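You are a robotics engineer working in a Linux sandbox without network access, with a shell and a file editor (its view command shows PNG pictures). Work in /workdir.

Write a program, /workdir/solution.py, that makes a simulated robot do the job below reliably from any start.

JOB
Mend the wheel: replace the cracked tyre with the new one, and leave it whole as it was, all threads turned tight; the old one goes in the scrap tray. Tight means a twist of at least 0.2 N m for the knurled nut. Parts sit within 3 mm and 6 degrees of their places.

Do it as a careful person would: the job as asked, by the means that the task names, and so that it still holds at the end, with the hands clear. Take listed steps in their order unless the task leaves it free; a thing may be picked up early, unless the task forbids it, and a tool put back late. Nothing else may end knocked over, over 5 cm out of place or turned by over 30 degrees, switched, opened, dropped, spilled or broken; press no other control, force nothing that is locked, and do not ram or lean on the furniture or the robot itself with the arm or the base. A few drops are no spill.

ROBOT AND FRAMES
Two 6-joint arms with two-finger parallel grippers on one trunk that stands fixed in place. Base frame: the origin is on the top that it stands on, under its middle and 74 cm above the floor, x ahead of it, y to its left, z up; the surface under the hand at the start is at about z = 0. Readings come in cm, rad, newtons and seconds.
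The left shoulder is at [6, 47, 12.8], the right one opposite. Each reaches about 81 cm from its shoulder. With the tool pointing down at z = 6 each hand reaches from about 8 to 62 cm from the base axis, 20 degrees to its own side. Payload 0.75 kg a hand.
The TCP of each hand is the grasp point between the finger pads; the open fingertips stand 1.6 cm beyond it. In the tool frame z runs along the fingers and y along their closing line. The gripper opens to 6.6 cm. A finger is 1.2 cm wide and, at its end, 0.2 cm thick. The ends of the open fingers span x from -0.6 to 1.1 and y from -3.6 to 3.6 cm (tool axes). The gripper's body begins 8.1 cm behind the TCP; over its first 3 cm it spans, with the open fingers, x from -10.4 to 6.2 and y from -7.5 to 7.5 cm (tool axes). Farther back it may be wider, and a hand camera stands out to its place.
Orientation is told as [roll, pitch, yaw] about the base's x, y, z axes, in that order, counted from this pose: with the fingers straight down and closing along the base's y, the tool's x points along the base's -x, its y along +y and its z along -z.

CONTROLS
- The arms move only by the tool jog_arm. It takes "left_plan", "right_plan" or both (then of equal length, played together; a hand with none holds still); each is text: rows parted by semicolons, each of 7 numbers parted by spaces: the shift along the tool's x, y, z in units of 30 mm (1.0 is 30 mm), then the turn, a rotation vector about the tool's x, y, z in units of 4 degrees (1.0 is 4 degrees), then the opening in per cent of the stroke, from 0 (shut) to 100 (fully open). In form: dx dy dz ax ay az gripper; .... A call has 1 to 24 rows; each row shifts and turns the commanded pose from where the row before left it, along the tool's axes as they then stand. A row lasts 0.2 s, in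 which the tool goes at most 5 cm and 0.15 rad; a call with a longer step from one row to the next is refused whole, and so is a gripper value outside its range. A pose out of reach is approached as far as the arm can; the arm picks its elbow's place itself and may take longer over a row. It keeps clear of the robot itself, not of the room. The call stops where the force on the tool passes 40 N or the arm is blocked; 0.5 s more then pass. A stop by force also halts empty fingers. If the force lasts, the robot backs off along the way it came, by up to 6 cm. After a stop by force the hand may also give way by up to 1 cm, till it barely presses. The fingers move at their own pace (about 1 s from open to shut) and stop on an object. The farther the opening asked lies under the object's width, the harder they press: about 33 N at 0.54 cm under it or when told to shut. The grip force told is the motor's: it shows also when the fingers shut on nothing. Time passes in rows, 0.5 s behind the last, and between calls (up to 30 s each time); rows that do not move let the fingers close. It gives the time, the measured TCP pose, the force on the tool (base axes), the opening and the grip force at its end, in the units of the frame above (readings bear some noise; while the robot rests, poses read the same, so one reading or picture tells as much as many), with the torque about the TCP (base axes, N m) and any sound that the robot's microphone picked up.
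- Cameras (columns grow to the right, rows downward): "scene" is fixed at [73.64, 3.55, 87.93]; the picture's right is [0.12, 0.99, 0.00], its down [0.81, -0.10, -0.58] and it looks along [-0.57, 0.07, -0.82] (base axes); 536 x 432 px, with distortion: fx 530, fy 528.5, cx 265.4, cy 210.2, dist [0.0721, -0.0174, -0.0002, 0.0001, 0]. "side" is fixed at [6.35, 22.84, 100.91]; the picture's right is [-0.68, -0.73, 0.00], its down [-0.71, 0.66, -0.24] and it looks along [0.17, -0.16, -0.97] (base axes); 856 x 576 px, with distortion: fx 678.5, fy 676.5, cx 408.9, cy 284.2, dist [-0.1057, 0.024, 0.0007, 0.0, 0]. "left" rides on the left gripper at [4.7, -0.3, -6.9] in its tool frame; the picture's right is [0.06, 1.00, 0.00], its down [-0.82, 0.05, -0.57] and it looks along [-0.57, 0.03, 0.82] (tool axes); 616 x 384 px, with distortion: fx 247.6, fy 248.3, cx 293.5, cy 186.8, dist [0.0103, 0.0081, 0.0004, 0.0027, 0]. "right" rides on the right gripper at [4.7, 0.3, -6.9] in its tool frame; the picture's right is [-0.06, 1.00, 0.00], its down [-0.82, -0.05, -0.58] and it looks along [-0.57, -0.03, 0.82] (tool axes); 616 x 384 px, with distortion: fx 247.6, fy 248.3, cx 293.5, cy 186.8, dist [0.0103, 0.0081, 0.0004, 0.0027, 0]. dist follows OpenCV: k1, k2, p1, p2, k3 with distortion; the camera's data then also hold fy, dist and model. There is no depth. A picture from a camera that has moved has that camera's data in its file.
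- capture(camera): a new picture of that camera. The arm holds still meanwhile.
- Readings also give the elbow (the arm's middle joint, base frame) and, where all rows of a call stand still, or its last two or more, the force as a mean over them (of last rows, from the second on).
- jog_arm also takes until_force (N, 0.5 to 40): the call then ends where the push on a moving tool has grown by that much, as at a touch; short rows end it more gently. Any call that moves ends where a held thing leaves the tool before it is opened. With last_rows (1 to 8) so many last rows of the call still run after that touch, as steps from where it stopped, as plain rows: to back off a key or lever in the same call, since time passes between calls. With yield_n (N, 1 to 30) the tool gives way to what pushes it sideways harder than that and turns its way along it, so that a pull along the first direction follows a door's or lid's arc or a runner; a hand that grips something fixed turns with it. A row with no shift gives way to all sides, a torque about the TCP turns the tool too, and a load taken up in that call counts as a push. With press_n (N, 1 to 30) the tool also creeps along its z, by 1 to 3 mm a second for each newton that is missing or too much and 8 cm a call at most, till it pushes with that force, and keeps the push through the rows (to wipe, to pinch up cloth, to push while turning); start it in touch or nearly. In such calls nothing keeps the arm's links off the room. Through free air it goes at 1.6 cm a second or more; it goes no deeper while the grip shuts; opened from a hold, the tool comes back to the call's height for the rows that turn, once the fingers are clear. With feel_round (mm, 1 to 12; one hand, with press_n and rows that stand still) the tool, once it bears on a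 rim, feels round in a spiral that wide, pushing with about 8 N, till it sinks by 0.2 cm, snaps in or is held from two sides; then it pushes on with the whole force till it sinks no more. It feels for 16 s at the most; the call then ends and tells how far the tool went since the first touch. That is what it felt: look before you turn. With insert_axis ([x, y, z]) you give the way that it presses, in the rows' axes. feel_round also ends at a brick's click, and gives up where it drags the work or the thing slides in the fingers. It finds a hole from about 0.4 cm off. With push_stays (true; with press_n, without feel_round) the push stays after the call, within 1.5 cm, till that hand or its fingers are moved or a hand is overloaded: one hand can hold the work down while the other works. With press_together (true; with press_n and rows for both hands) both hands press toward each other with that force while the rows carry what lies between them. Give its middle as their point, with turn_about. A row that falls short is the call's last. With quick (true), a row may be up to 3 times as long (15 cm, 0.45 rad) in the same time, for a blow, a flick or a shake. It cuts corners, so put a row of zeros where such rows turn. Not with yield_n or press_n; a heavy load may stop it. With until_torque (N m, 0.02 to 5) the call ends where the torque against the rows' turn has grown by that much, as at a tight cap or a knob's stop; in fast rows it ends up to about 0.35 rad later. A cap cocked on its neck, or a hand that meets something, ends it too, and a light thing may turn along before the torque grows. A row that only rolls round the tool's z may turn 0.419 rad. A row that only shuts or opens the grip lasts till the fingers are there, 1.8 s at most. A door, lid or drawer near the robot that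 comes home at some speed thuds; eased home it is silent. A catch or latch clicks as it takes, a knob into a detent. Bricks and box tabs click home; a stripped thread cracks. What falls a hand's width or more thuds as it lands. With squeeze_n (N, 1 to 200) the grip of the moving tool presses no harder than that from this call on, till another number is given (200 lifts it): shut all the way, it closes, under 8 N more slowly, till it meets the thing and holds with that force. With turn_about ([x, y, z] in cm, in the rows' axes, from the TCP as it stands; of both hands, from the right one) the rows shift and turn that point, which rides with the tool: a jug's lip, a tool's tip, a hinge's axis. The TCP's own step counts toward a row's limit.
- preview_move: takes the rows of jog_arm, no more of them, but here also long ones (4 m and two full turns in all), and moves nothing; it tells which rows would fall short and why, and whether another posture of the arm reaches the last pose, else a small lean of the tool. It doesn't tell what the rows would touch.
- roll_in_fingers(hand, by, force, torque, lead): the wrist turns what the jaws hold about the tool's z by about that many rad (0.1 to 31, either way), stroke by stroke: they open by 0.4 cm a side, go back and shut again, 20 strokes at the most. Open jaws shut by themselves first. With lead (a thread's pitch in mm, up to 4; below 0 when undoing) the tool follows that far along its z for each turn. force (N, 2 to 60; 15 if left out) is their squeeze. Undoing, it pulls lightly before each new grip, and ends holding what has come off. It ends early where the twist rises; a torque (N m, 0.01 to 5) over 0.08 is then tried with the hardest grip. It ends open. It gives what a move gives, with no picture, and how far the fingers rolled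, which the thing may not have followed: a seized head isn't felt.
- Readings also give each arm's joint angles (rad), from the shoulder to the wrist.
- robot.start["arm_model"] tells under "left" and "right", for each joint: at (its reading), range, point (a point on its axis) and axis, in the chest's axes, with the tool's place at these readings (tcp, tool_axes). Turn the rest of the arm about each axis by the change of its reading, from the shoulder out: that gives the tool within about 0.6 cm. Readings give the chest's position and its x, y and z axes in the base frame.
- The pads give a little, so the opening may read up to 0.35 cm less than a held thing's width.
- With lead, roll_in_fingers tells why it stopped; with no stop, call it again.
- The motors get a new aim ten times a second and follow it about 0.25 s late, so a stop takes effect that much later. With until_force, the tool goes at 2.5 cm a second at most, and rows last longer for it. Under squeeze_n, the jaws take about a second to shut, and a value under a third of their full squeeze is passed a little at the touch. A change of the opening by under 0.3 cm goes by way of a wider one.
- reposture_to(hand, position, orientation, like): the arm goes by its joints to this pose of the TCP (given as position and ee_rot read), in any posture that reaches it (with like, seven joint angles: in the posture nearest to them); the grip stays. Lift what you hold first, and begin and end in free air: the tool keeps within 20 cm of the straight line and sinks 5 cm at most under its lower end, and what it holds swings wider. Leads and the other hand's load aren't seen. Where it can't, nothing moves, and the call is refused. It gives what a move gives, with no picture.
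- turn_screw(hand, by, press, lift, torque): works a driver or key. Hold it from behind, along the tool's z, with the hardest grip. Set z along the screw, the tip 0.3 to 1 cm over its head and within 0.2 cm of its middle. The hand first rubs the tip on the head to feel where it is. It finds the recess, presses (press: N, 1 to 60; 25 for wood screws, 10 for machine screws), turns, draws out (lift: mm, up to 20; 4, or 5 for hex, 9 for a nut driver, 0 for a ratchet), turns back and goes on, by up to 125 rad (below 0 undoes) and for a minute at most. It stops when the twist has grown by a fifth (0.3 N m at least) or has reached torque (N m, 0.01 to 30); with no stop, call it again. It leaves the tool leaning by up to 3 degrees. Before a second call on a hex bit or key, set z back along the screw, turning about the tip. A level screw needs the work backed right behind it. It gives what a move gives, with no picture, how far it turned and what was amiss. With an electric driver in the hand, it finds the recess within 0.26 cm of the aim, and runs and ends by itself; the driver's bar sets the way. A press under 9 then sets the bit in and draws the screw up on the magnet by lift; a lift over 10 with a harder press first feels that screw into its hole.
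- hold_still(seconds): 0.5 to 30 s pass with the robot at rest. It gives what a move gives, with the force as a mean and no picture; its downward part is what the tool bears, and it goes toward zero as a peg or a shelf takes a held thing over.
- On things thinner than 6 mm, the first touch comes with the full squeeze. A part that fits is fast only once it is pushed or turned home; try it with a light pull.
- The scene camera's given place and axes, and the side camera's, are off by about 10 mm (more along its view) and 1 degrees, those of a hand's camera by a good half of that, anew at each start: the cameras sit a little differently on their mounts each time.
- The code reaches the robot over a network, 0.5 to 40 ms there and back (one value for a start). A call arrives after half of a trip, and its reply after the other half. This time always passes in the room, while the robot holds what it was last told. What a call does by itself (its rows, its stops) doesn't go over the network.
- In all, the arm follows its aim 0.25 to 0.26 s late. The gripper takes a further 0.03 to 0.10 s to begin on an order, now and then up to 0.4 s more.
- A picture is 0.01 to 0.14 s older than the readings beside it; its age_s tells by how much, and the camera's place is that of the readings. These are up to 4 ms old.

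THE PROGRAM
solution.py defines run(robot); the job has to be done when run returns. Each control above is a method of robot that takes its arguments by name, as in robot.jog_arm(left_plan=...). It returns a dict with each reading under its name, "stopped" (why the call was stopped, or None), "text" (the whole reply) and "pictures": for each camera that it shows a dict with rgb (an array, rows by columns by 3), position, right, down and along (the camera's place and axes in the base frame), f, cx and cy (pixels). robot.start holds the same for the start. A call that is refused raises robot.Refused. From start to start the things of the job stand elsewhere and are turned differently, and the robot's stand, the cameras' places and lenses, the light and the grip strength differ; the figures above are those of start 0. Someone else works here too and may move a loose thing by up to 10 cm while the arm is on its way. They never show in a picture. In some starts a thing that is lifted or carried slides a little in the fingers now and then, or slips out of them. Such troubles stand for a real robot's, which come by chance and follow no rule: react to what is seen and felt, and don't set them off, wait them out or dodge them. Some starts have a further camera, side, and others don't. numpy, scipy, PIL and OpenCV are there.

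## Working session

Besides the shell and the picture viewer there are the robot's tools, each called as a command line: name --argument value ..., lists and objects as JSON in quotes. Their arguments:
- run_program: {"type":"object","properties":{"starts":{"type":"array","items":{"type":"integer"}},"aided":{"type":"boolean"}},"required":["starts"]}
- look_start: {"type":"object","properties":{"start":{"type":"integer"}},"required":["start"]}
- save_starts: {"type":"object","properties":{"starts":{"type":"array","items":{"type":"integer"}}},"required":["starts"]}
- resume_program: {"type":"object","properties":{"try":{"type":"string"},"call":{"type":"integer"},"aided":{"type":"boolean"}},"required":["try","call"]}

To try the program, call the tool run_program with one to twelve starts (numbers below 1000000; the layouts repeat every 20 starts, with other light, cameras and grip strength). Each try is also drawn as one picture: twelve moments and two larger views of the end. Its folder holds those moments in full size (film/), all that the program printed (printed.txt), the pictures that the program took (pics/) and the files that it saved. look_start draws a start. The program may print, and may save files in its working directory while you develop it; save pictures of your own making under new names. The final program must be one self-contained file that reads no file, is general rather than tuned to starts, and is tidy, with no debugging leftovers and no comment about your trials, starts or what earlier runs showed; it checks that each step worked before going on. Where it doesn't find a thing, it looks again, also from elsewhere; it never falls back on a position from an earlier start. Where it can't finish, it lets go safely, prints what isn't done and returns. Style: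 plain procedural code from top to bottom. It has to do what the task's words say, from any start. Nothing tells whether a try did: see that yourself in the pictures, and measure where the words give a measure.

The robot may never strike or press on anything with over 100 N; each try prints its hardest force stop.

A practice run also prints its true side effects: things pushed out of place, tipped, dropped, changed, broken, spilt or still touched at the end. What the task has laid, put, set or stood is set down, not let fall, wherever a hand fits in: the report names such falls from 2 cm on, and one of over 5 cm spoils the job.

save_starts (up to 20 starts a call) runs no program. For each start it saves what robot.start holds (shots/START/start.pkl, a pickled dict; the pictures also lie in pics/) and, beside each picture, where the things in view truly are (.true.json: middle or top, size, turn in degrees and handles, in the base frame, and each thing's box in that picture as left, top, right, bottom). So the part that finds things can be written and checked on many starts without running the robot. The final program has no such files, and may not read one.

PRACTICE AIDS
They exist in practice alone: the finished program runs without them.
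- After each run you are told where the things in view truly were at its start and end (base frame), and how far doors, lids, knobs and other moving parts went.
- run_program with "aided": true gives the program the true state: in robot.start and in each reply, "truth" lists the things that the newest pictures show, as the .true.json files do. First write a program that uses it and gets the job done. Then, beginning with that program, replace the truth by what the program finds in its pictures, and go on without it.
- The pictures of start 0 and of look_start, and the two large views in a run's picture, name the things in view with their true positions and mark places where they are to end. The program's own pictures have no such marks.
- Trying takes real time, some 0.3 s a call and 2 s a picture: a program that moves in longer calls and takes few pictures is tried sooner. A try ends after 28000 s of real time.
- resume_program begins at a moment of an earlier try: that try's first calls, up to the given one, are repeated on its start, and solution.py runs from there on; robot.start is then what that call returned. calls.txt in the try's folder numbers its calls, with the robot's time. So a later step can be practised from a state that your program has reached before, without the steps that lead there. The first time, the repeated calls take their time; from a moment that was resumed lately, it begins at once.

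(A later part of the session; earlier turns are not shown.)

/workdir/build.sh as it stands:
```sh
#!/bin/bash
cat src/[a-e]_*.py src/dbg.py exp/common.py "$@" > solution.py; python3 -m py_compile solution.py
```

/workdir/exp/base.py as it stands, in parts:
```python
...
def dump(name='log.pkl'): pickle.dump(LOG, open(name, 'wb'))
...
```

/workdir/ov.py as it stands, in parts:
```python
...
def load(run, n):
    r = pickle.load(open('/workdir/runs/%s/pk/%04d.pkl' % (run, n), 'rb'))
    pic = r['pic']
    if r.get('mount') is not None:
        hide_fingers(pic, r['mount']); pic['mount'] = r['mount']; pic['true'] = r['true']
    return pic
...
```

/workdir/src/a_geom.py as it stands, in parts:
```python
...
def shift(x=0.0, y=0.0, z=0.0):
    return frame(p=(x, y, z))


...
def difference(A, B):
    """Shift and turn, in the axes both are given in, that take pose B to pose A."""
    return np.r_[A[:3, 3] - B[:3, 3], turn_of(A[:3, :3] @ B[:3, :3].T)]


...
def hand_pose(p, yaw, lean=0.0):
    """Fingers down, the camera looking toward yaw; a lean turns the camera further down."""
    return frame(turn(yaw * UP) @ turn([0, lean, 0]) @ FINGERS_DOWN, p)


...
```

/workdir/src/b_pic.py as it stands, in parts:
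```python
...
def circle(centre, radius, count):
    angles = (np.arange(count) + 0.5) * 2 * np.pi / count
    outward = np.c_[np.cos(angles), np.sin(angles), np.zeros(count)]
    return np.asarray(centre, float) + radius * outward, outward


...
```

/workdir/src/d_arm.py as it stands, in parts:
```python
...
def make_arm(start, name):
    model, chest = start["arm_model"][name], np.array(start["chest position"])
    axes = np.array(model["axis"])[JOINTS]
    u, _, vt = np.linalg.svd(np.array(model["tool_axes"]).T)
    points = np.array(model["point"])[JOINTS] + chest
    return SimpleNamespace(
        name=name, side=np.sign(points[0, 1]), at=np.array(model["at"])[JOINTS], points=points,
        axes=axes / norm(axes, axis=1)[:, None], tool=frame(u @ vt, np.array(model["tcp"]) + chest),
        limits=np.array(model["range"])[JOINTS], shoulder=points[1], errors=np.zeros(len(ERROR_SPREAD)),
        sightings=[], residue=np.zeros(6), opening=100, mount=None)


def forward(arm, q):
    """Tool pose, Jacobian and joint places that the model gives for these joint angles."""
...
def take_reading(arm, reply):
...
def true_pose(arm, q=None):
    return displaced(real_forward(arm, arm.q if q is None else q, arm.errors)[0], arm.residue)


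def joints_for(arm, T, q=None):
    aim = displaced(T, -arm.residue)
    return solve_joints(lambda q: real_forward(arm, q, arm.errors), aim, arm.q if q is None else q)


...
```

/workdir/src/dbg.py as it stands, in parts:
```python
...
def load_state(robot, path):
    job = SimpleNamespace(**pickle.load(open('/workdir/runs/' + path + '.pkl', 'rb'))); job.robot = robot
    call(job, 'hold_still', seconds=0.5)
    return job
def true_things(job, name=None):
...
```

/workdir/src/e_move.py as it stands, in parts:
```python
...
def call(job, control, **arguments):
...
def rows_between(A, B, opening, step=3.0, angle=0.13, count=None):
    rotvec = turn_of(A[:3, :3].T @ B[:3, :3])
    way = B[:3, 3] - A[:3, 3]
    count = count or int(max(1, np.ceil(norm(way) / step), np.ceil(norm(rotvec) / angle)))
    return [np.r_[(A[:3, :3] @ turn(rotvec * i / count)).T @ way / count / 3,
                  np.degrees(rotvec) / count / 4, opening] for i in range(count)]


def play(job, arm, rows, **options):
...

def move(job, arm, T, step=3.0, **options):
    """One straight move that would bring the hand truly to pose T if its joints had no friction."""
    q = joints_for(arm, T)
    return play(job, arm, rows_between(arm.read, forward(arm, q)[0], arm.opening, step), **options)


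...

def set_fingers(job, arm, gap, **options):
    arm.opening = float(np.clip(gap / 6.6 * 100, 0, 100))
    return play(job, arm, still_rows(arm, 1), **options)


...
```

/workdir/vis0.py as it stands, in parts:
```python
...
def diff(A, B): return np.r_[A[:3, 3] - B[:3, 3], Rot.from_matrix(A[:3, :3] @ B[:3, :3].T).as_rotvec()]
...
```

```bash
cd /workdir && cat > t3.py <<'EOF'
import pickle,numpy as np,cv2
np.set_printoptions(precision=1,suppress=True,linewidth=220)
def plot(x,y,x2=None,w=300,h=220,title='',line=False):
    im=np.full((h,w,3),255,'u1'); ax=max(np.abs(x).max(),1e-9)*1.05; ay=max(np.abs(y).max(),1e-9)*1.05
    cv2.line(im,(w//2,0),(w//2,h),(200,200,200)); cv2.line(im,(0,h//2),(w,h//2),(200,200,200))
    for i,(a,b) in enumerate(zip(x,y)): cv2.circle(im,(int(w/2+a/ax*w/2),int(h/2-b/ay*h/2)),2,(255,0,0) if i<len(x)/2 else (0,0,255),-1)
    cv2.putText(im,'%s x%.3g y%.3g'%(title,ax,ay),(2,12),0,.4,(0,0,0)); cv2.rectangle(im,(0,0),(w-1,h-1),(0,0,0)); return im
rows=[]
for s,h in ((7,0),(7,1),(3,0),(0,1)):
    L=pickle.load(open(f'runs/012_start{s}/id.pkl','rb'))
    qc=np.array([l[2][h][0] for l in L]);q=np.array([l[2][h][1] for l in L]);W=np.array([l[2][h][2] for l in L]);J=np.array([l[2][h][3] for l in L])
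    tau=np.einsum('nij,ni->nj',J,W*[.01,.01,.01,1,1,1]); e=(qc-q)*1e3; dq=np.diff(q,axis=0,prepend=q[:1])*1e3
    rows.append(np.hstack([plot(e[:,j],tau[:,j],title=f'{s}{h} j{j} e-tau') for j in range(6)]))
    rows.append(np.hstack([plot(np.clip(dq[:,j],-30,30),e[:,j],title=f'{s}{h} j{j} dq-e') for j in range(6)]))
cv2.imwrite('v/m.png',np.vstack(rows))
EOF
python3 t3.py
```

```text
(no output)
```

View /workdir/v/m.png

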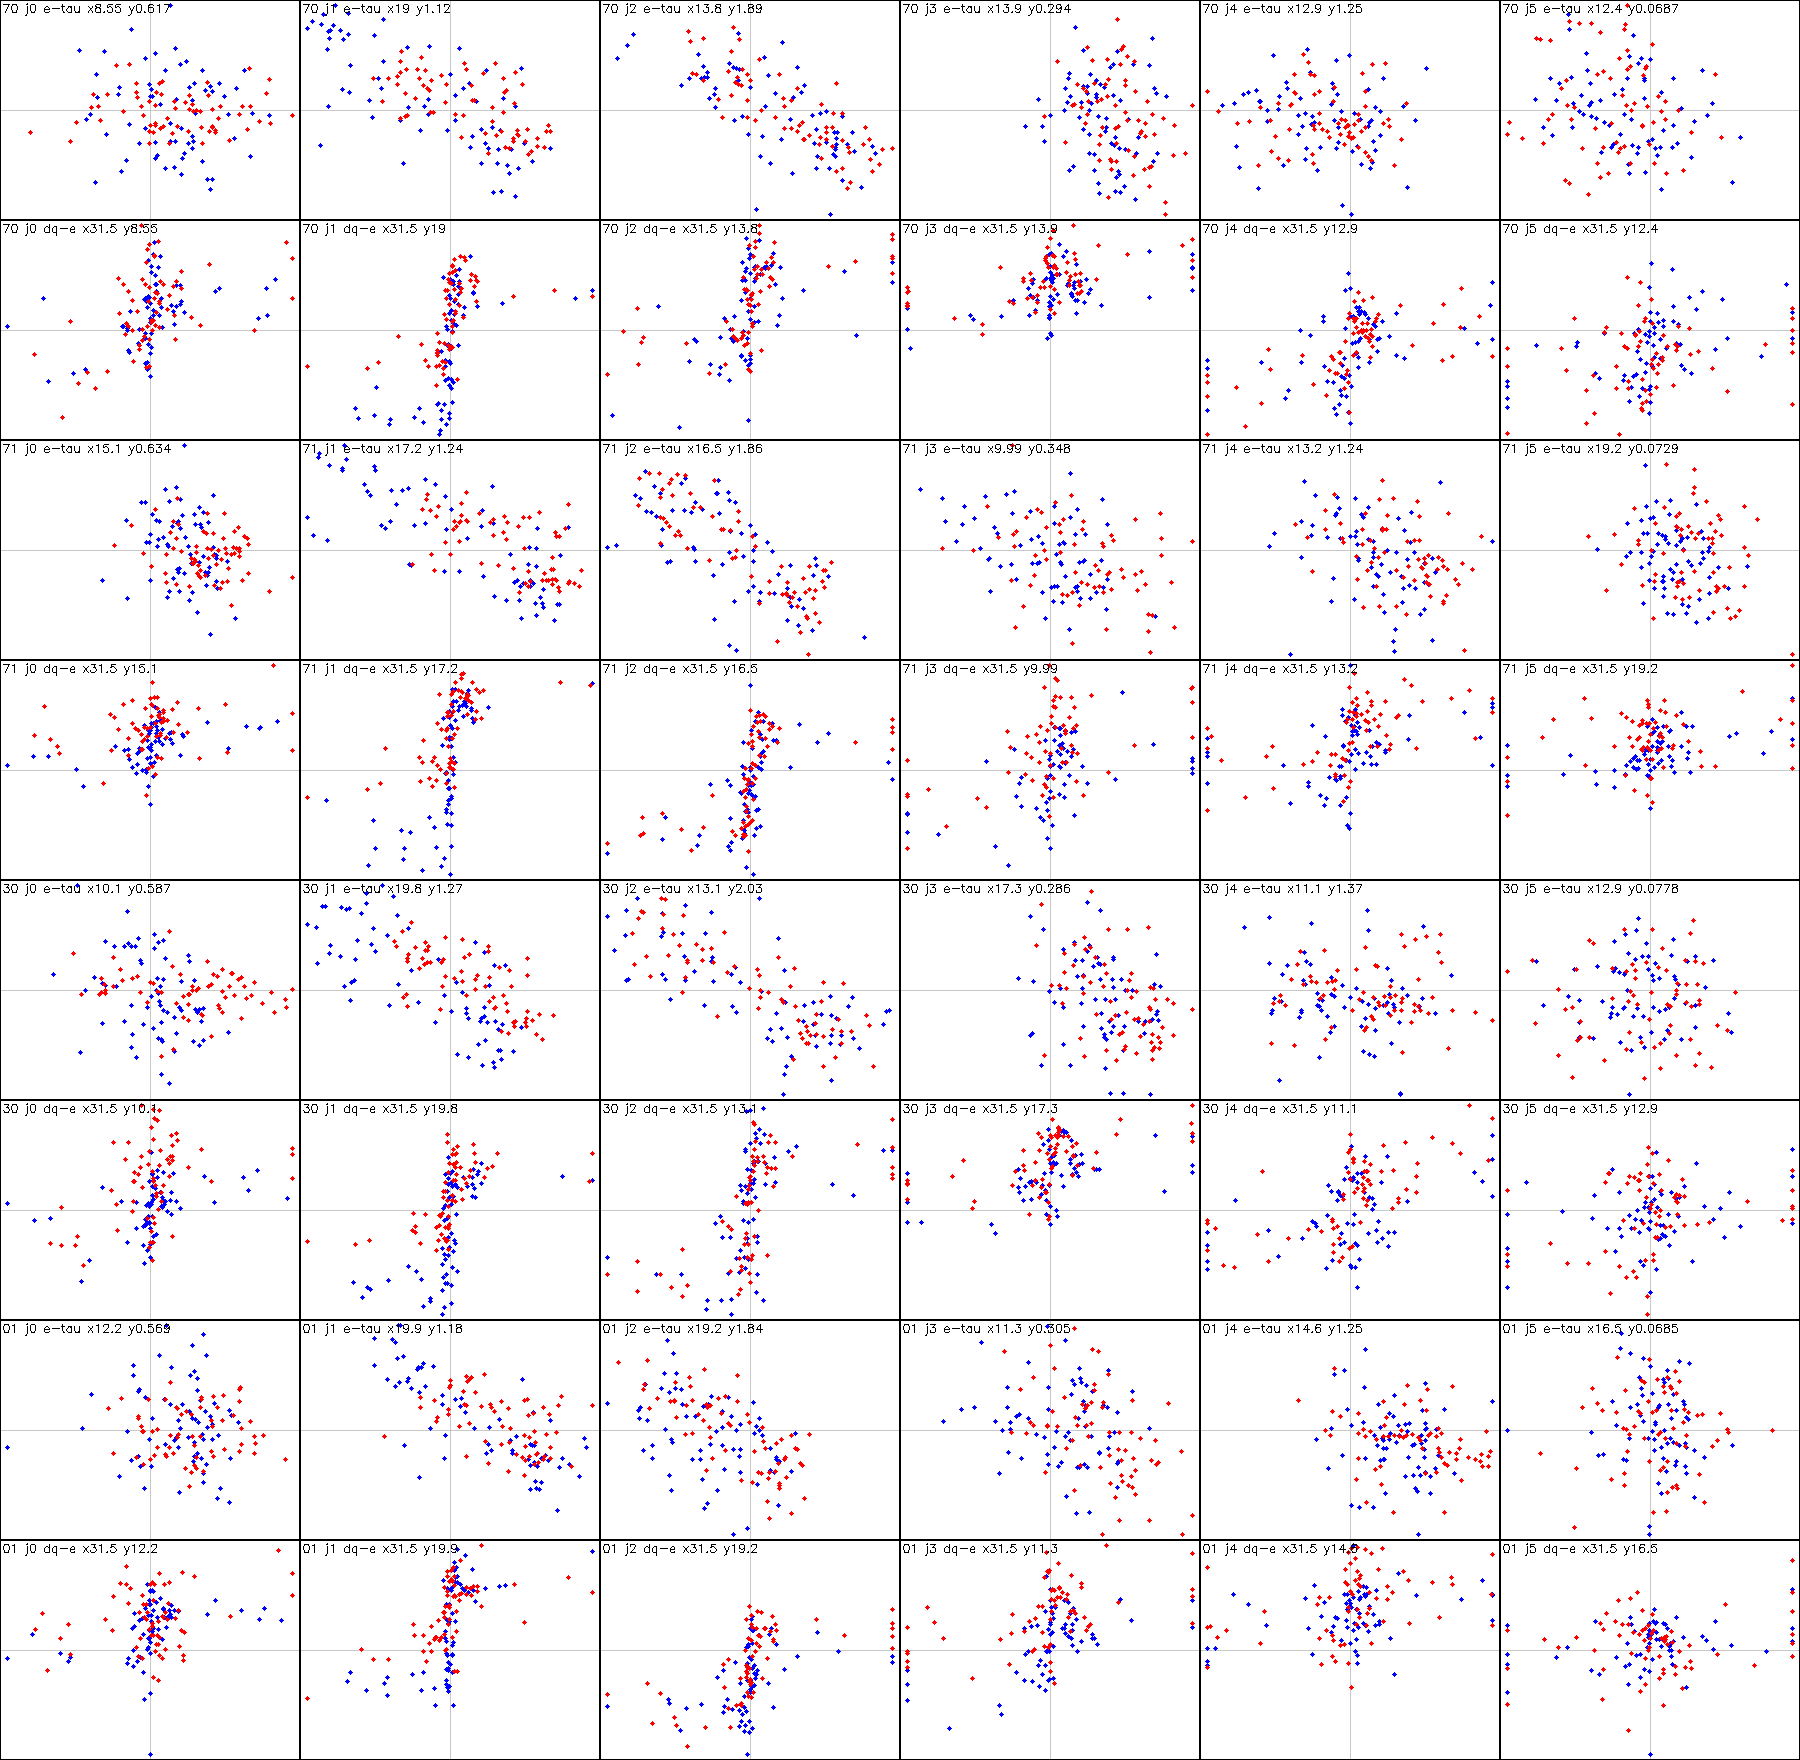

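```bash
cd /workdir && cat > t3.py <<'EOF'
import pickle,numpy as np,cv2
np.set_printoptions(precision=1,suppress=True,linewidth=220)
L=pickle.load(open(f'runs/012_start7/id.pkl','rb'));h=0
qc=np.array([l[2][h][0] for l in L]);q=np.array([l[2][h][1] for l in L]);W=np.array([l[2][h][2] for l in L]);J=np.array([l[2][h][3] for l in L])
tau=np.einsum('nij,ni->nj',J,W*[.01,.01,.01,1,1,1]); e=(qc-q)*1e3; dq=np.diff(q,axis=0,prepend=q[:1])*1e3; dc=np.diff(qc,axis=0,prepend=qc[:1])*1e3
f=lambda v,p='%5.1f':' '.join(p%x for x in v)
for i in range(0,68):
    print('%-5s %.1f'%(L[i][0],L[i][1]-L[i-1][1]),'dc',f(dc[i],'%4.0f'),'|dq',f(dq[i]),'|e',f(e[i]),'|t',f(tau[i],'%5.2f'))
EOF
python3 t3.py
```

```text
big   -142.3 dc    0    0    0    0    0    0 |dq   0.0   0.0   0.0   0.0   0.0   0.0 |e   0.9   8.6   7.1   4.3 -10.9  -6.4 |t  0.22 -0.60 -0.55  0.03  0.05 -0.01
rnd   1.3 dc    6   23    9  -52   36   18 |dq   5.0  26.3  11.3 -47.9  26.8  13.7 |e   1.4   5.4   5.0   0.1  -1.5  -2.2 |t -0.17 -0.18  0.42 -0.02  0.30  0.01
rnd   0.7 dc   -3    6    4    4    0    8 |dq   0.0   4.9  -0.2   0.7   0.5   5.0 |e  -1.8   6.5   9.0   3.8  -1.6   1.0 |t  0.09 -0.83 -0.59  0.02  0.06  0.01
rnd   0.7 dc   -2   -1   -2    4    0   -2 |dq   0.0   0.9  -0.8   0.1   1.8  -0.1 |e  -3.6   4.9   7.8   7.3  -3.2  -0.7 |t -0.06 -0.39 -0.38 -0.02 -0.08  0.03
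rnd   1.4 dc  -13  -36  -11   33   15   16 |dq -13.6 -15.9   0.1  32.4   9.7  11.0 |e  -3.1 -14.8  -3.2   7.9   1.9   4.3 |t -0.41  0.86  0.04 -0.24 -0.59  0.02
rnd   1.3 dc  -16  -20   -2   -6    3    3 |dq -16.0 -19.3  -1.8  -0.0   6.1   4.9 |e  -3.4 -15.3  -3.3   1.6  -1.0   2.6 |t -0.02  0.80  0.27  0.02 -0.36  0.00
rnd   1.3 dc    5   -5   -2   12    4    4 |dq  -0.7  -6.5  -3.4  10.8   4.0   6.0 |e   2.4 -13.5  -1.4   3.1  -1.1   0.6 |t  0.06  0.71 -0.19 -0.05 -0.44 -0.03
rnd   1.4 dc   15  -14    8    9 -108  -75 |dq  14.7 -12.5  -0.8   8.0 -99.6 -65.5 |e   3.3 -15.4   7.3   4.6  -9.5  -8.8 |t -0.39  0.04 -1.00 -0.22 -0.66 -0.01
rnd   0.7 dc   -0  -10   -1    1    1   -8 |dq   2.7 -15.4   5.7   1.5  -8.3 -11.5 |e   0.2  -9.9   0.6   4.5  -0.7  -4.9 |t  0.07 -0.08 -1.71 -0.02 -1.08  0.00
rnd   0.7 dc    1    4    1   -5    4   -3 |dq  -0.8  -0.9   0.9   0.3   1.9  -2.9 |e   2.4  -5.3   1.0  -0.7   1.8  -5.0 |t -0.15  0.03 -0.81 -0.04 -0.66  0.00
rnd   1.3 dc   21   22   21   -2   -6   25 |dq  22.8   4.3  22.3  -4.2  -5.5  23.3 |e   0.9  12.7  -0.7   1.8   1.6  -3.0 |t -0.33 -0.40 -0.11 -0.16  0.24  0.01
rnd   1.4 dc    0    3  -10  -17    3   -7 |dq  -0.5  11.0  -6.2 -16.1   5.7  -9.6 |e   1.8   4.6  -4.8   1.3  -1.1  -0.4 |t -0.10  0.40  0.96 -0.00  0.56  0.02
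rnd   1.3 dc    1    3   -7    2    7   -2 |dq  -0.2  -1.3  -0.3  -0.1  -0.4   0.8 |e   2.5   9.1 -11.3   2.9   6.6  -3.0 |t  0.15  0.42  1.12  0.02  0.47 -0.02
rnd   1.9 dc  -28   45   -1   52   26  -38 |dq -21.4  47.3  -8.3  46.9  29.5 -33.3 |e  -4.0   6.7  -4.3   7.8   2.9  -7.7 |t  0.33  0.12  0.76  0.12  0.35  0.01
rnd   1.3 dc   -1   -5    8    3  -24  -18 |dq  -4.8   1.3  -0.9   7.2 -13.6 -23.9 |e   0.1   0.8   4.7   3.5  -8.0  -1.7 |t  0.11  0.15  0.30  0.04  0.22  0.03
rnd   1.4 dc    2    3   -3   -0    3    3 |dq   0.1   0.2  -0.3  -0.0  -0.0   2.1 |e   2.1   3.4   2.3   3.5  -5.3  -1.0 |t  0.27  0.09  0.29  0.06  0.24 -0.03
rnd   1.9 dc   26  -12  -15  -49   78  -16 |dq  24.4  -0.3 -11.6 -48.7  73.6 -15.3 |e   3.2  -8.4  -1.2   3.1  -1.1  -1.4 |t  0.11  0.49  0.72  0.16  0.18  0.05
rnd   1.9 dc   -1    0  -15    5  -10   13 |dq  -0.2   0.4 -19.2   0.0  -2.1   4.7 |e   2.6  -8.5   3.0   8.0  -8.7   6.8 |t -0.02  0.92  1.16 -0.12  0.19 -0.05
rnd   2.0 dc   -0    3    5    2   -5   -9 |dq   0.8  -1.9   6.3   5.1 -10.2  -2.3 |e   1.5  -3.8   1.9   5.2  -3.8   0.1 |t  0.06 -0.21 -0.92 -0.02 -0.44  0.03
rnd   1.3 dc   15  -13   -7    9  -35  120 |dq  13.7  -1.8  -1.7   7.7 -34.2 118.4 |e   3.0 -15.5  -3.2   6.3  -4.5   2.0 |t -0.29  0.61  0.37 -0.17 -0.07  0.02
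rnd   0.7 dc    0    0   -8    7  -16   10 |dq   2.0  -0.1  -4.3   3.4 -12.9   9.7 |e   1.2 -15.2  -6.3  10.0  -7.0   2.3 |t -0.08  0.73  0.43 -0.12 -0.01 -0.02
rnd   0.8 dc    4   -6  -10    4   15   -6 |dq   0.4  -5.6 -12.7   8.5  11.5  -3.3 |e   4.5 -16.0  -4.0   5.1  -3.3  -0.4 |t -0.02  0.98  0.64 -0.06 -0.16  0.01
rnd   1.3 dc  -52   26   14  -37   -6  -17 |dq -47.8   5.8   0.2 -29.3  -1.7 -15.3 |e   0.3   4.0   9.5  -2.3  -7.7  -1.9 |t -0.18 -0.55 -0.38 -0.04  0.10  0.02
rnd   1.3 dc   -2    3   -2  -13   -5  -14 |dq  -2.1   3.0   1.1 -16.7  -3.3 -10.6 |e   0.0   3.9   6.5   1.8  -9.2  -5.5 |t  0.08 -0.20 -0.06  0.10  0.17 -0.00
rnd   1.4 dc    0   -5   -5    9   -0   -0 |dq   0.3   1.9  -1.8   4.8  -3.4  -1.0 |e  -0.3  -2.7   3.7   5.7  -6.1  -4.8 |t -0.10 -0.05 -0.16 -0.09  0.00 -0.00
rnd   1.3 dc   31  -26   24   41   30  -53 |dq  26.4 -12.8  19.9  41.8  24.1 -52.1 |e   4.0 -16.4   7.4   5.0   0.2  -5.8 |t  0.15 -0.36 -1.80  0.06 -1.19 -0.00
rnd   0.7 dc    5   -6  -11  -14   -6   24 |dq   5.5  -7.4   0.1 -10.2  -1.6  15.2 |e   3.4 -15.1  -3.8   1.7  -4.1   3.4 |t  0.13  0.81  0.20  0.08 -0.19 -0.03
rnd   0.7 dc   -3    1   -9   -0    5   -1 |dq   0.0  -0.0 -11.2  -0.2   2.3   0.0 |e   0.6 -14.4  -1.5   1.9  -1.0   2.0 |t  0.03  1.07  0.73  0.04 -0.20 -0.01
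rnd   1.4 dc  -20   24   46   23   68   32 |dq -22.3   1.9  38.7  20.9  61.5  28.6 |e   2.5   7.5   5.9   4.1   5.6   5.2 |t -0.18 -0.65 -0.57 -0.16 -0.12  0.00
rnd   1.3 dc   -4   -1   -1    2   -0    3 |dq   0.2   1.8  -1.0  -0.8   3.3   0.3 |e  -1.3   4.4   6.2   6.5   1.9   7.5 |t -0.29 -0.35 -0.33 -0.22 -0.12 -0.02
rnd   1.3 dc   -4    3   -2   -7    4    8 |dq  -5.6   1.8   0.9  -3.0   5.3  16.3 |e   0.3   6.1   2.9   2.4   0.4  -1.0 |t  0.31 -0.40 -0.51  0.22 -0.04 -0.02
rnd   2.0 dc   26   -4  -43   94  -47  -64 |dq  24.7   0.8 -28.8  86.7 -43.1 -59.1 |e   1.2   1.2 -10.8   9.5  -3.6  -6.4 |t  0.59  0.63  1.31  0.19  0.69  0.00
rnd   1.3 dc   -5    1  -16    3   -7   18 |dq  -2.4   0.4 -14.9   2.8 -10.5   8.4 |e  -1.1   1.7 -12.2   9.2  -0.0   3.6 |t  0.45  0.22  0.89  0.12  0.62 -0.01
rnd   1.3 dc    2  -11    0  -10    7    1 |dq  -1.2  -0.2  -6.4   0.0   9.7  -0.1 |e   2.4  -9.5  -5.6  -0.5  -3.0   4.8 |t -0.22  0.76  0.55 -0.09 -0.14 -0.00
rnd   1.9 dc    3  -24   93  -27  -78   41 |dq   5.2 -19.8  79.3 -30.1 -72.8  46.8 |e   0.4 -13.6   8.5   2.7  -7.8  -0.9 |t -0.26  0.21 -1.21 -0.02 -0.89  0.03
rnd   2.0 dc   -4   -0  -13   28  -15   -4 |dq  -1.0  -1.1  -0.9  20.9 -18.5  -2.1 |e  -2.6 -12.8  -3.9   9.9  -3.9  -3.3 |t  0.33  0.99  0.56  0.04 -0.04 -0.01
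rnd   1.9 dc    1   -3   -1   -3   -1   -7 |dq  -0.2  -2.7  -0.4   0.5  -5.6  -3.9 |e  -1.2 -12.8  -4.5   6.0   0.9  -6.5 |t -0.08  0.77  0.54 -0.10 -0.11  0.02
sweep 0.7 dc    3    3    3    3    3    3 |dq   0.7   0.4  -1.3   2.0   1.8   0.6 |e   1.2 -10.2  -0.1   6.9   2.2  -4.1 |t -0.17  0.10 -0.42 -0.11 -0.46  0.01
sweep 0.8 dc    3    3    3    3    3    3 |dq   2.4  -0.9   1.7   0.2   3.1   0.7 |e   1.7  -6.3   1.1   9.7   2.0  -1.8 |t  0.26 -0.11 -0.46  0.06 -0.36 -0.03
sweep 0.7 dc    3    3    3    3    3    3 |dq   1.2  -0.6   0.2   2.0   0.1   1.0 |e   3.5  -2.7   3.9  10.7   4.9   0.2 |t  0.10  0.11 -1.09  0.04 -0.88 -0.02
sweep 0.7 dc    3    3    3    3    3    3 |dq   1.7   0.6   0.8   5.5   6.9   2.8 |e   4.8  -0.3   6.1   8.2   1.0   0.4 |t -0.16 -0.21 -1.00 -0.07 -0.62 -0.02
sweep 0.8 dc    3    3    3    3    3    3 |dq   1.0  -0.1   1.1   5.2   1.4   1.6 |e   6.8   2.8   8.0   6.0   2.6   1.8 |t -0.03 -0.27 -0.50 -0.07 -0.29 -0.02
sweep 0.7 dc    3    3    3    3    3    3 |dq   6.4  -0.1   3.1   4.6   5.0   6.5 |e   3.4   5.9   7.9   4.4   0.6  -1.7 |t -0.45 -0.54 -0.81 -0.20 -0.41 -0.04
sweep 0.7 dc    3    3    3    3    3    3 |dq   4.6   0.7   6.9   0.6  -1.0   3.4 |e   1.9   8.3   4.0   6.9   4.6  -2.1 |t -0.27  0.04  0.22 -0.20  0.04 -0.00
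sweep 0.8 dc    3    3    3    3    3    3 |dq   2.4   4.9  -1.5   4.0   8.3   0.0 |e   2.5   6.3   8.5   5.9  -0.7   0.9 |t -0.01 -0.21 -0.11  0.04 -0.02 -0.05
sweep 0.8 dc    3    3    3    3    3    3 |dq   1.2   2.1   3.5   4.6   0.7   2.8 |e   4.3   7.3   8.0   4.3   1.6   1.1 |t  0.08 -0.56 -0.59  0.08 -0.19 -0.01
sweep 0.7 dc    3    3    3    3    3    3 |dq   5.5   2.0   3.3   0.8   1.9   5.7 |e   1.8   8.3   7.7   6.5   2.6  -1.6 |t -0.36 -0.88 -0.77 -0.10 -0.01 -0.01
sweep 0.8 dc   -3   -3   -3   -3   -3   -3 |dq  -0.9   2.8   0.3   0.4   1.1  -0.8 |e  -0.3   2.5   4.4   3.1  -1.4  -3.7 |t  0.29  0.27  0.73  0.06  0.24 -0.01
sweep 0.7 dc   -3   -3   -3   -3   -3   -3 |dq  -0.3  -0.6   0.1  -4.2  -1.1  -0.0 |e  -3.0   0.1   1.4   4.3  -3.3  -6.7 |t  0.07  0.36  0.90  0.04  0.42  0.06
sweep 0.7 dc   -3   -3   -3   -3   -3   -3 |dq  -4.2  -0.3  -0.6  -0.1   0.2  -2.2 |e  -1.8  -2.5  -1.0   1.4  -6.6  -7.5 |t  0.13  0.64  1.32  0.06  0.62  0.02
sweep 0.8 dc   -3   -3   -3   -3   -3   -3 |dq  -4.7  -0.2   0.1  -0.6  -5.3  -5.3 |e  -0.0  -5.4  -4.2  -1.0  -4.3  -5.2 |t  0.14  0.63  0.55  0.03  0.13  0.02
sweep 0.7 dc   -3   -3   -3   -3   -3   -3 |dq  -0.5   0.6  -6.2  -7.7  -1.8   0.1 |e  -2.5  -9.0  -1.0   3.7  -5.4  -8.2 |t -0.14  0.32  0.70 -0.06  0.32  0.02
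sweep 0.7 dc   -3   -3   -3   -3   -3   -3 |dq  -5.8   0.6  -4.0  -3.5  -0.7  -5.5 |e   0.3 -12.6   0.1   4.1  -7.8  -5.7 |t -0.27  0.46  0.39 -0.12  0.09  0.01
sweep 0.8 dc   -3   -3   -3   -3   -3   -3 |dq  -4.2  -1.7  -1.1  -2.6  -4.7  -3.4 |e   1.5 -13.9  -1.9   3.7  -6.1  -5.2 |t  0.34  0.81  0.80  0.09  0.16  0.04
sweep 0.7 dc   -3   -3   -3   -3   -3   -3 |dq  -0.9  -0.6  -3.8  -4.5  -2.0  -1.6 |e  -0.6 -16.2  -1.0   5.3  -7.1  -6.6 |t -0.19  0.87  0.51 -0.05 -0.13  0.05
sweep 0.8 dc   -3   -3   -3   -3   -3   -3 |dq  -0.6  -1.9  -5.5  -3.6  -0.4  -0.2 |e  -3.1 -17.3   1.4   5.9  -9.7  -9.4 |t  0.20  0.90  0.06  0.12 -0.41  0.01
sweep 0.8 dc   -3   -3   -3   -3   -3   -3 |dq  -4.5  -2.3  -3.3  -3.5  -2.8  -4.3 |e  -1.6 -18.1   1.7   6.4  -9.9  -8.1 |t -0.35  0.83  0.60 -0.17  0.07 -0.02
sweep 0.7 dc    3    3    3    3    3    3 |dq  -0.8  -2.4  -1.5   5.7  -1.2  -2.6 |e   2.2 -12.6   6.2   3.7  -5.7  -2.5 |t -0.19  0.18 -0.81 -0.12 -0.63 -0.02
sweep 0.9 dc    3    3    3    3    3    3 |dq  -0.2  -1.0   2.2   0.2   1.7   0.9 |e   5.4  -8.7   7.0   6.5  -4.4  -0.4 |t  0.22  0.22 -0.03  0.03 -0.28 -0.04
sweep 0.8 dc    3    3    3    3    3    3 |dq   6.4   0.2  -0.2  -0.1   1.4   6.6 |e   2.0  -5.8  10.3   9.6  -2.8  -4.0 |t -0.25 -0.55 -1.34 -0.14 -0.68 -0.03
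sweep 0.7 dc    3    3    3    3    3    3 |dq   1.4   0.3   2.0   6.5   4.0   2.1 |e   3.5  -3.2  11.3   6.1  -3.8  -3.2 |t -0.39  0.04 -0.62 -0.22 -0.56 -0.02
sweep 0.7 dc    3    3    3    3    3    3 |dq   0.7  -0.8   6.4   5.4  -1.0  -0.0 |e   5.8   0.6   7.9   3.7   0.2  -0.2 |t -0.02 -0.10 -0.64 -0.00 -0.47 -0.02
sweep 0.8 dc    3    3    3    3    3    3 |dq   6.6   1.0  -0.7   0.4   5.8   7.3 |e   2.2   2.6  11.6   6.3  -2.6  -4.5 |t  0.13 -0.38 -0.74  0.16 -0.43 -0.01
sweep 0.7 dc    3    3    3    3    3    3 |dq   0.3   0.1   4.9   4.6   1.8  -1.0 |e   4.9   5.5   9.7   4.7  -1.3  -0.5 |t  0.12 -0.84 -0.72  0.07 -0.12  0.02
sweep 0.7 dc    3    3    3    3    3    3 |dq   2.2   0.7   4.6   5.5   0.0   1.7 |e   5.7   7.8   8.1   2.1   1.6   0.8 |t -0.26 -0.40 -0.38 -0.15 -0.14 -0.02
sweep 0.9 dc    3    3    3    3    3    3 |dq   7.3   1.3   5.3  -1.1   2.4   8.8 |e   1.4   9.5   5.8   6.2   2.2  -4.9 |t -0.32 -0.34 -0.09 -0.18  0.03  0.02
sweep 0.7 dc    3    3    3    3    3    3 |dq   1.4   2.0   0.9   3.6   3.9  -0.5 |e   3.0  10.4   7.9   5.6   1.3  -1.4 |t  0.22 -0.53 -0.68  0.11 -0.20 -0.02
big   1.8 dc  122 -447  679 -135 -268  125 |dq 119.8 -430.8 677.9 -133.1 -258.8 121.0 |e   5.6  -6.2   9.3   3.3  -7.8   2.4 |t -0.11 -0.09 -1.25 -0.04 -0.62 -0.00
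```

```bash
cd /workdir && cat > t3.py <<'EOF'
import pickle,numpy as np,cv2
f=lambda v,p='%5.1f':' '.join(p%x for x in v)
for s in (7,3,0,1):
  L=pickle.load(open(f'runs/012_start{s}/id.pkl','rb'))
  for h in (0,1):
    qc=np.array([l[2][h][0] for l in L]);q=np.array([l[2][h][1] for l in L])
    e=(qc-q)*1e3; dq=np.diff(q,axis=0,prepend=q[:1])*1e3
    for part in (slice(1,67),slice(68,134)):
        w=[];b=[];sd=[]
        for j in range(6):
            E,D=e[part,j],dq[part,j]; p,m=E[D>4],E[D<-4]
            w.append((p.mean()-m.mean())/2); b.append((p.mean()+m.mean())/2); sd.append(np.r_[p-p.mean(),m-m.mean()].std())
        print(s,h,'w',f(w),' bias',f(b),' sd',f(sd))
print(q[5],q[100])
EOF
python3 t3.py
```

```text
7 0 w   1.5  10.5   4.5   1.7   1.8   2.6  bias   0.7  -3.9   0.9   3.8  -2.2  -2.2  sd   1.5   2.2   3.8   2.0   2.8   3.1
7 0 w   1.7   6.0   5.3   1.8   3.3   0.8  bias   0.9   1.4   3.3   5.8  -3.2  -3.4  sd   2.7   1.7   2.3   2.4   2.6   3.7
7 1 w   1.7  10.2   5.8   2.2   1.9   2.4  bias   3.1  -0.6  -2.2  -1.2   1.7   2.4  sd   1.5   3.0   3.5   2.7   2.7   3.0
7 1 w   1.2   5.5   7.2   2.3   2.8   1.3  bias   5.8   5.9  -1.4   1.2   3.5   5.6  sd   3.2   2.4   1.9   2.9   2.6   5.4
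3 0 w   1.6   9.6   5.9   2.9   1.6   0.9  bias   0.0  -4.3  -0.5   4.7  -0.8  -0.6  sd   2.0   2.0   3.1   2.7   2.8   3.4
3 0 w   2.3   6.0   6.5   3.0   3.5   1.4  bias   2.3   2.2  -0.3   7.3   1.1  -0.9  sd   3.0   2.1   2.6   2.9   2.7   3.6
3 1 w   1.3  10.4   5.5   2.2   1.5   2.7  bias   1.5   0.4  -3.1   0.9   1.8   0.4  sd   2.0   1.4   3.3   2.4   2.9   3.4
3 1 w   1.2   5.5   5.3   0.9   3.2  -0.0  bias   2.3   6.8  -2.4   3.3   3.2  -1.4  sd   3.3   2.8   3.8   2.2   3.1   4.4
0 0 w   2.7  11.0   6.8   2.2   1.9   2.0  bias   0.5  -4.7   1.6   3.6  -1.1   0.7  sd   2.3   2.7   3.2   2.5   4.0   3.8
0 0 w   2.7   5.9   7.4   3.2   3.5   1.9  bias   3.7   1.7   0.6   6.0  -1.1   1.3  sd   2.4   3.4   3.0   1.9   2.9   3.5
0 1 w   2.4   9.0   4.2   2.7   1.1   1.1  bias   1.8   3.3  -4.8  -0.4   4.2   0.1  sd   0.8   2.1   3.2   2.1   3.3   3.1
0 1 w   0.2   5.2   6.4   2.0   2.5  -0.1  bias   4.1   5.8  -3.1   3.0   5.2   0.7  sd   3.4   2.8   3.4   2.4   3.1   4.8
1 0 w   2.4  10.0   5.7   1.5   2.0   2.4  bias   2.3   2.4  -4.6  -0.4   2.5   0.4  sd   1.4   1.2   2.1   2.2   2.3   3.1
1 0 w   2.1   2.1   6.1   1.7   2.6   2.2  bias   3.8 -25.6  -2.7   6.1   1.6  -9.3  sd   3.0   7.6   1.9   3.1   2.0   6.4
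1 1 w   1.4   9.5   4.5   2.3   1.9   1.9  bias   0.3  -4.4   0.7   2.8  -1.9   0.6  sd   1.7   2.3   3.1   2.1   2.6   2.9
1 1 w   1.1   2.6   5.7   2.2   4.1   2.1  bias   3.1  -9.0   0.7   7.0  -0.2  -6.8  sd   2.4   3.9   2.3   2.3   2.5   5.4
[ 1.02232371  0.06501068  1.57432452 -0.01469556  1.55156463  0.08990824] [ 1.20358857 -0.34223721  2.27352491  0.03302993  1.15159351  0.19826491]
```

```bash
cd /workdir && python3 - <<'EOF'
import re
s=open('src/e_move.py').read()
old=s[s.index('def move('):s.index('def set_fingers')]
new='''def friction(arm):
    """How far each joint trails its command while it moves; the shoulder's share grows with the reach."""
    return 1e-3 * np.array([1.5, 0.25 * norm((arm.read[:3, 3] - arm.shoulder)[:2]), 5.5, 2.0, 2.0, 1.5])


def move(job, arm, T, step=3.0, **options):
    """One straight move of the hand to the true pose T, with the joints' friction taken up beforehand."""
    start, goal = arm.q, joints_for(arm, T)
    (A, first), (B, last) = forward(arm, start)[:2], forward(arm, goal)[:2]
    way, trail = difference(B, A), friction(arm)
    rates = [np.linalg.solve(J, way) for J in (first, last)]
    leads = [np.where(np.abs(rate) > 0.002, np.sign(rate) * trail - arm.lag, 0) * FF[0] for rate in rates]
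    ahead = forward(arm, start + leads[0])[0]
    rows = rows_between(A, ahead, arm.opening) + rows_between(ahead, forward(arm, goal + leads[1])[0], arm.opening, step)
    reply = play(job, arm, rows, **options)
    moved = (np.abs(arm.q - start) > 0.004) & (np.abs(rates[1]) > 0.004)
    left = np.clip(arm.lag + goal + leads[1] - arm.q, -trail, trail)
    arm.lag = np.zeros(6) if reply["stopped"] else np.where(moved, np.sign(rates[1]) * trail, left)
    return reply
FF = [1.0]


def settle(job, arm, T, within=0.08, tries=8):
    for _ in range(tries):
        miss = difference(T, true_pose(arm))
        if norm(miss[:2]) < within and abs(miss[2]) < 2 * within and norm(miss[3:]) < 0.012:
            break
        move(job, arm, T)


'''
open('src/e_move.py','w').write(s.replace(old,new))
s=open('src/d_arm.py').read()
s=s.replace("residue=np.zeros(6), opening","residue=np.zeros(6), lag=np.zeros(6), opening")
open('src/d_arm.py','w').write(s)
s=open('src/dbg.py').read()
s=s.replace("    call(job, 'hold_still', seconds=0.5)\n","    for a in job.arms.values(): a.lag = getattr(a, 'lag', np.zeros(6))\n    call(job, 'hold_still', seconds=0.5)\n")
open('src/dbg.py','w').write(s)
EOF
cat > exp/e9.py <<'EOF'

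def run(robot):
    job = SimpleNamespace(robot=robot, arms={n: make_arm(robot.start, n) for n in ('left', 'right')})
    for arm in job.arms.values(): take_reading(arm, robot.start)
    move(job, job.arms['right'], hand_pose([22, -30, 24], 1))
    arm = job.arms['left']; log = []
    for ff in (0, 1, .7):
        FF[0] = ff; rng = np.random.default_rng(1)
        for i in range(8):
            p = np.array([24, 4, 20]) if i < 5 else np.array([16, 22, 14])
            p = p + rng.normal(size=3) * [1, 1, .3]; yaw = -1 + rng.normal() * .2
            T = hand_pose(p, yaw)
            move(job, arm, shift(z=2) @ T)
            m = []
            for k in range(5):
                move(job, arm, T); m.append(difference(T, true_pose(arm)))
            for dz in (-.7, .7, 2):
                S = true_pose(arm); move(job, arm, shift(z=dz) @ S, step=.2); m.append(difference(shift(z=dz) @ S, true_pose(arm)))
            log.append((ff, i, np.array(m)))
    pickle.dump(log, open('id.pkl', 'wb'))
EOF
./build.sh exp/e9.py
```

```text
(no output)
```

run_program --starts '[7,3,0,9]' --aided true

```text
start 7: the program ran to its end; ended at 288 s after 217 calls; force stops 0; side effects: none; picture: runs/013_start7/film.png
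truly, at the start (base frame, cm): new tyre middle [23.5, -26.5, 1.5], turned 144.0 degrees; clamp plate middle [26.5, 5.5, 9.9], turned -90.0 degrees; knurled nut middle [30.5, 5.5, 10.7], turned -90.0 degrees; knurled nut middle [24.5, 9.0, 10.7], turned -90.0 degrees; knurled nut middle [24.5, 2.0, 10.7], turned -90.0 degrees; cracked tyre middle [26.5, 5.5, 7.3], turned -90.0 degrees; scrap top [29.0, 33.5, 0.4], turned -90.0 degrees; scrap tray middle [29.0, 33.5, 1.5], turned -90.0 degrees; leaflet middle [53.3, 6.0, 13.3], turned -86.0 degrees
truly, at the end (base frame, cm): new tyre middle [23.5, -26.5, 1.5], turned 144.0 degrees; clamp plate middle [26.5, 5.5, 9.9], turned -90.0 degrees; knurled nut middle [30.5, 5.5, 10.7], turned -90.0 degrees; knurled nut middle [24.5, 9.0, 10.7], turned -90.0 degrees; knurled nut middle [24.5, 2.0, 10.7], turned -90.0 degrees; cracked tyre middle [26.5, 5.5, 7.3], turned -90.0 degrees; scrap top [29.0, 33.5, 0.4], turned -90.0 degrees; scrap tray middle [29.0, 33.5, 1.5], turned -90.0 degrees; leaflet middle [53.3, 6.0, 13.3], turned -86.0 degrees

start 3: the program ran to its end; ended at 287 s after 217 calls; force stops 0; side effects: none; picture: runs/013_start3/film.png
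truly, at the start (base frame, cm): new tyre middle [11.9, -26.0, 1.5], turned -158.0 degrees; clamp plate middle [26.5, 5.5, 9.9], turned -90.0 degrees; knurled nut middle [30.5, 5.5, 10.7], turned -90.0 degrees; knurled nut middle [24.5, 9.0, 10.7], turned -90.0 degrees; knurled nut middle [24.5, 2.0, 10.7], turned -90.0 degrees; cracked tyre middle [26.5, 5.5, 7.3], turned -90.0 degrees; scrap top [29.0, 33.5, 0.4], turned -90.0 degrees; leaflet middle [53.0, -4.0, 13.3], turned -89.0 degrees; scrap tray middle [29.0, 33.5, 1.5], turned -90.0 degrees
truly, at the end (base frame, cm): new tyre middle [11.9, -26.0, 1.5], turned -158.0 degrees; clamp plate middle [26.5, 5.5, 9.9], turned -90.0 degrees; knurled nut middle [30.5, 5.5, 10.7], turned -90.0 degrees; knurled nut middle [24.5, 9.0, 10.7], turned -90.0 degrees; knurled nut middle [24.5, 2.0, 10.7], turned -90.0 degrees; cracked tyre middle [26.5, 5.5, 7.3], turned -90.0 degrees; scrap top [29.0, 33.5, 0.4], turned -90.0 degrees; scrap tray middle [29.0, 33.5, 1.5], turned -90.0 degrees; leaflet middle [53.0, -4.0, 13.3], turned -89.0 degrees

start 0: the program ran to its end; ended at 285 s after 217 calls; force stops 0; side effects: none; picture: runs/013_start0/film.png
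truly, at the start (base frame, cm): new tyre middle [27.8, -15.2, 1.5], turned -81.0 degrees; clamp plate middle [31.5, 5.5, 9.9], turned -90.0 degrees; knurled nut middle [35.5, 5.5, 10.7], turned -90.0 degrees; knurled nut middle [29.5, 9.0, 10.7], turned -90.0 degrees; knurled nut middle [29.5, 2.0, 10.7], turned -90.0 degrees; cracked tyre middle [31.5, 5.5, 7.3], turned -90.0 degrees; scrap top [34.0, 33.5, 0.4], turned -90.0 degrees; scrap tray middle [34.0, 33.5, 1.5], turned -90.0 degrees; leaflet middle [56.7, 11.2, 13.3], turned -90.0 degrees
truly, at the end (base frame, cm): new tyre middle [27.8, -15.2, 1.5], turned -81.0 degrees; clamp plate middle [31.5, 5.5, 9.9], turned -90.0 degrees; knurled nut middle [35.5, 5.5, 10.7], turned -90.0 degrees; knurled nut middle [29.5, 9.0, 10.7], turned -90.0 degrees; knurled nut middle [29.5, 2.0, 10.7], turned -90.0 degrees; cracked tyre middle [31.5, 5.5, 7.3], turned -90.0 degrees; scrap top [34.0, 33.5, 0.4], turned -90.0 degrees; scrap tray middle [34.0, 33.5, 1.5], turned -90.0 degrees; leaflet middle [56.7, 11.2, 13.3], turned -90.0 degrees

start 9: the program ran to its end; ended at 283 s after 217 calls; force stops 0; side effects: none; picture: runs/013_start9/film.png
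truly, at the start (base frame, cm): new tyre middle [28.9, -23.2, 1.5], turned 142.0 degrees; clamp plate middle [26.5, 0.5, 9.9], turned -90.0 degrees; knurled nut middle [30.5, 0.5, 10.7], turned -90.0 degrees; knurled nut middle [24.5, 4.0, 10.7], turned -90.0 degrees; knurled nut middle [24.5, -3.0, 10.7], turned -90.0 degrees; cracked tyre middle [26.5, 0.5, 7.3], turned -90.0 degrees; scrap top [29.0, 28.5, 0.4], turned -90.0 degrees; scrap tray middle [29.0, 28.5, 1.5], turned -90.0 degrees; leaflet middle [55.6, 3.1, 13.3], turned -100.0 degrees
truly, at the end (base frame, cm): new tyre middle [28.9, -23.2, 1.5], turned 142.0 degrees; clamp plate middle [26.5, 0.5, 9.9], turned -90.0 degrees; knurled nut middle [30.5, 0.5, 10.7], turned -90.0 degrees; knurled nut middle [24.5, 4.0, 10.7], turned -90.0 degrees; knurled nut middle [24.5, -3.0, 10.7], turned -90.0 degrees; cracked tyre middle [26.5, 0.5, 7.3], turned -90.0 degrees; scrap top [29.0, 28.5, 0.4], turned -90.0 degrees; scrap tray middle [29.0, 28.5, 1.5], turned -90.0 degrees; leaflet middle [55.6, 3.1, 13.3], turned -100.0 degrees
```

```bash
cd /workdir; cat > t3.py <<'EOF'
import pickle,numpy as np,glob,sys
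f=lambda v,p='%5.1f':' '.join(p%x for x in v)
L=sum([pickle.load(open(x,'rb')) for x in glob.glob('runs/%s_start*/id.pkl'%sys.argv[1])],[])
for far in (True,False):
  for ff in sorted(set(l[0] for l in L)):
    M=np.array([l[2] for l in L if l[0]==ff and (l[1]<5)==far])
    xy=np.linalg.norm(M[...,:2],axis=2)*10; z=M[...,2]*10; r=np.degrees(np.linalg.norm(M[...,3:5],axis=2))
    print(far,ff,'xy',f(np.sqrt((xy**2).mean(0))),'| z',f(np.sqrt((z**2).mean(0))),'| tilt',f(np.sqrt((r**2).mean(0)),'%4.2f'),'| best5',f(np.percentile(xy[:,:5].min(1),[50,90])))
EOF
python3 t3.py 013
```

```text
True 0 xy   2.3   1.2   1.0   1.1   1.0   1.7   2.0   0.6 | z   4.0   2.9   3.3   2.8   2.0   4.1   4.9   3.6 | tilt 0.55 0.27 0.45 0.53 0.39 0.50 0.50 0.44 | best5   0.6   0.9
True 0.7 xy   1.7   1.0   1.1   1.0   1.1   1.2   1.1   0.8 | z   2.2   3.1   2.2   1.8   1.2   2.4   2.3   2.4 | tilt 0.35 0.39 0.35 0.32 0.28 0.32 0.29 0.32 | best5   0.4   0.9
True 1 xy   1.8   1.1   1.0   1.3   1.2   1.0   0.9   0.6 | z   1.7   2.3   1.6   1.2   1.5   1.5   2.3   1.9 | tilt 0.24 0.35 0.33 0.28 0.35 0.27 0.26 0.26 | best5   0.4   1.2
False 0 xy   2.6   1.2   1.3   1.6   1.5   3.3   3.1   0.9 | z   6.1   0.9   1.7   1.8   1.6   5.0   6.6   2.5 | tilt 0.97 0.27 0.25 0.44 0.52 0.82 0.92 0.50 | best5   0.6   1.2
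False 0.7 xy   1.8   1.1   1.2   1.3   0.9   1.7   1.5   0.9 | z   3.1   1.2   1.4   1.2   0.9   2.7   3.7   0.7 | tilt 0.39 0.29 0.27 0.33 0.31 0.46 0.59 0.12 | best5   0.5   0.8
False 1 xy   1.6   1.1   1.0   1.0   0.8   1.0   1.2   0.8 | z   1.8   1.7   1.7   1.0   0.8   1.4   2.3   0.6 | tilt 0.30 0.24 0.32 0.24 0.20 0.33 0.34 0.08 | best5   0.3   0.6
```

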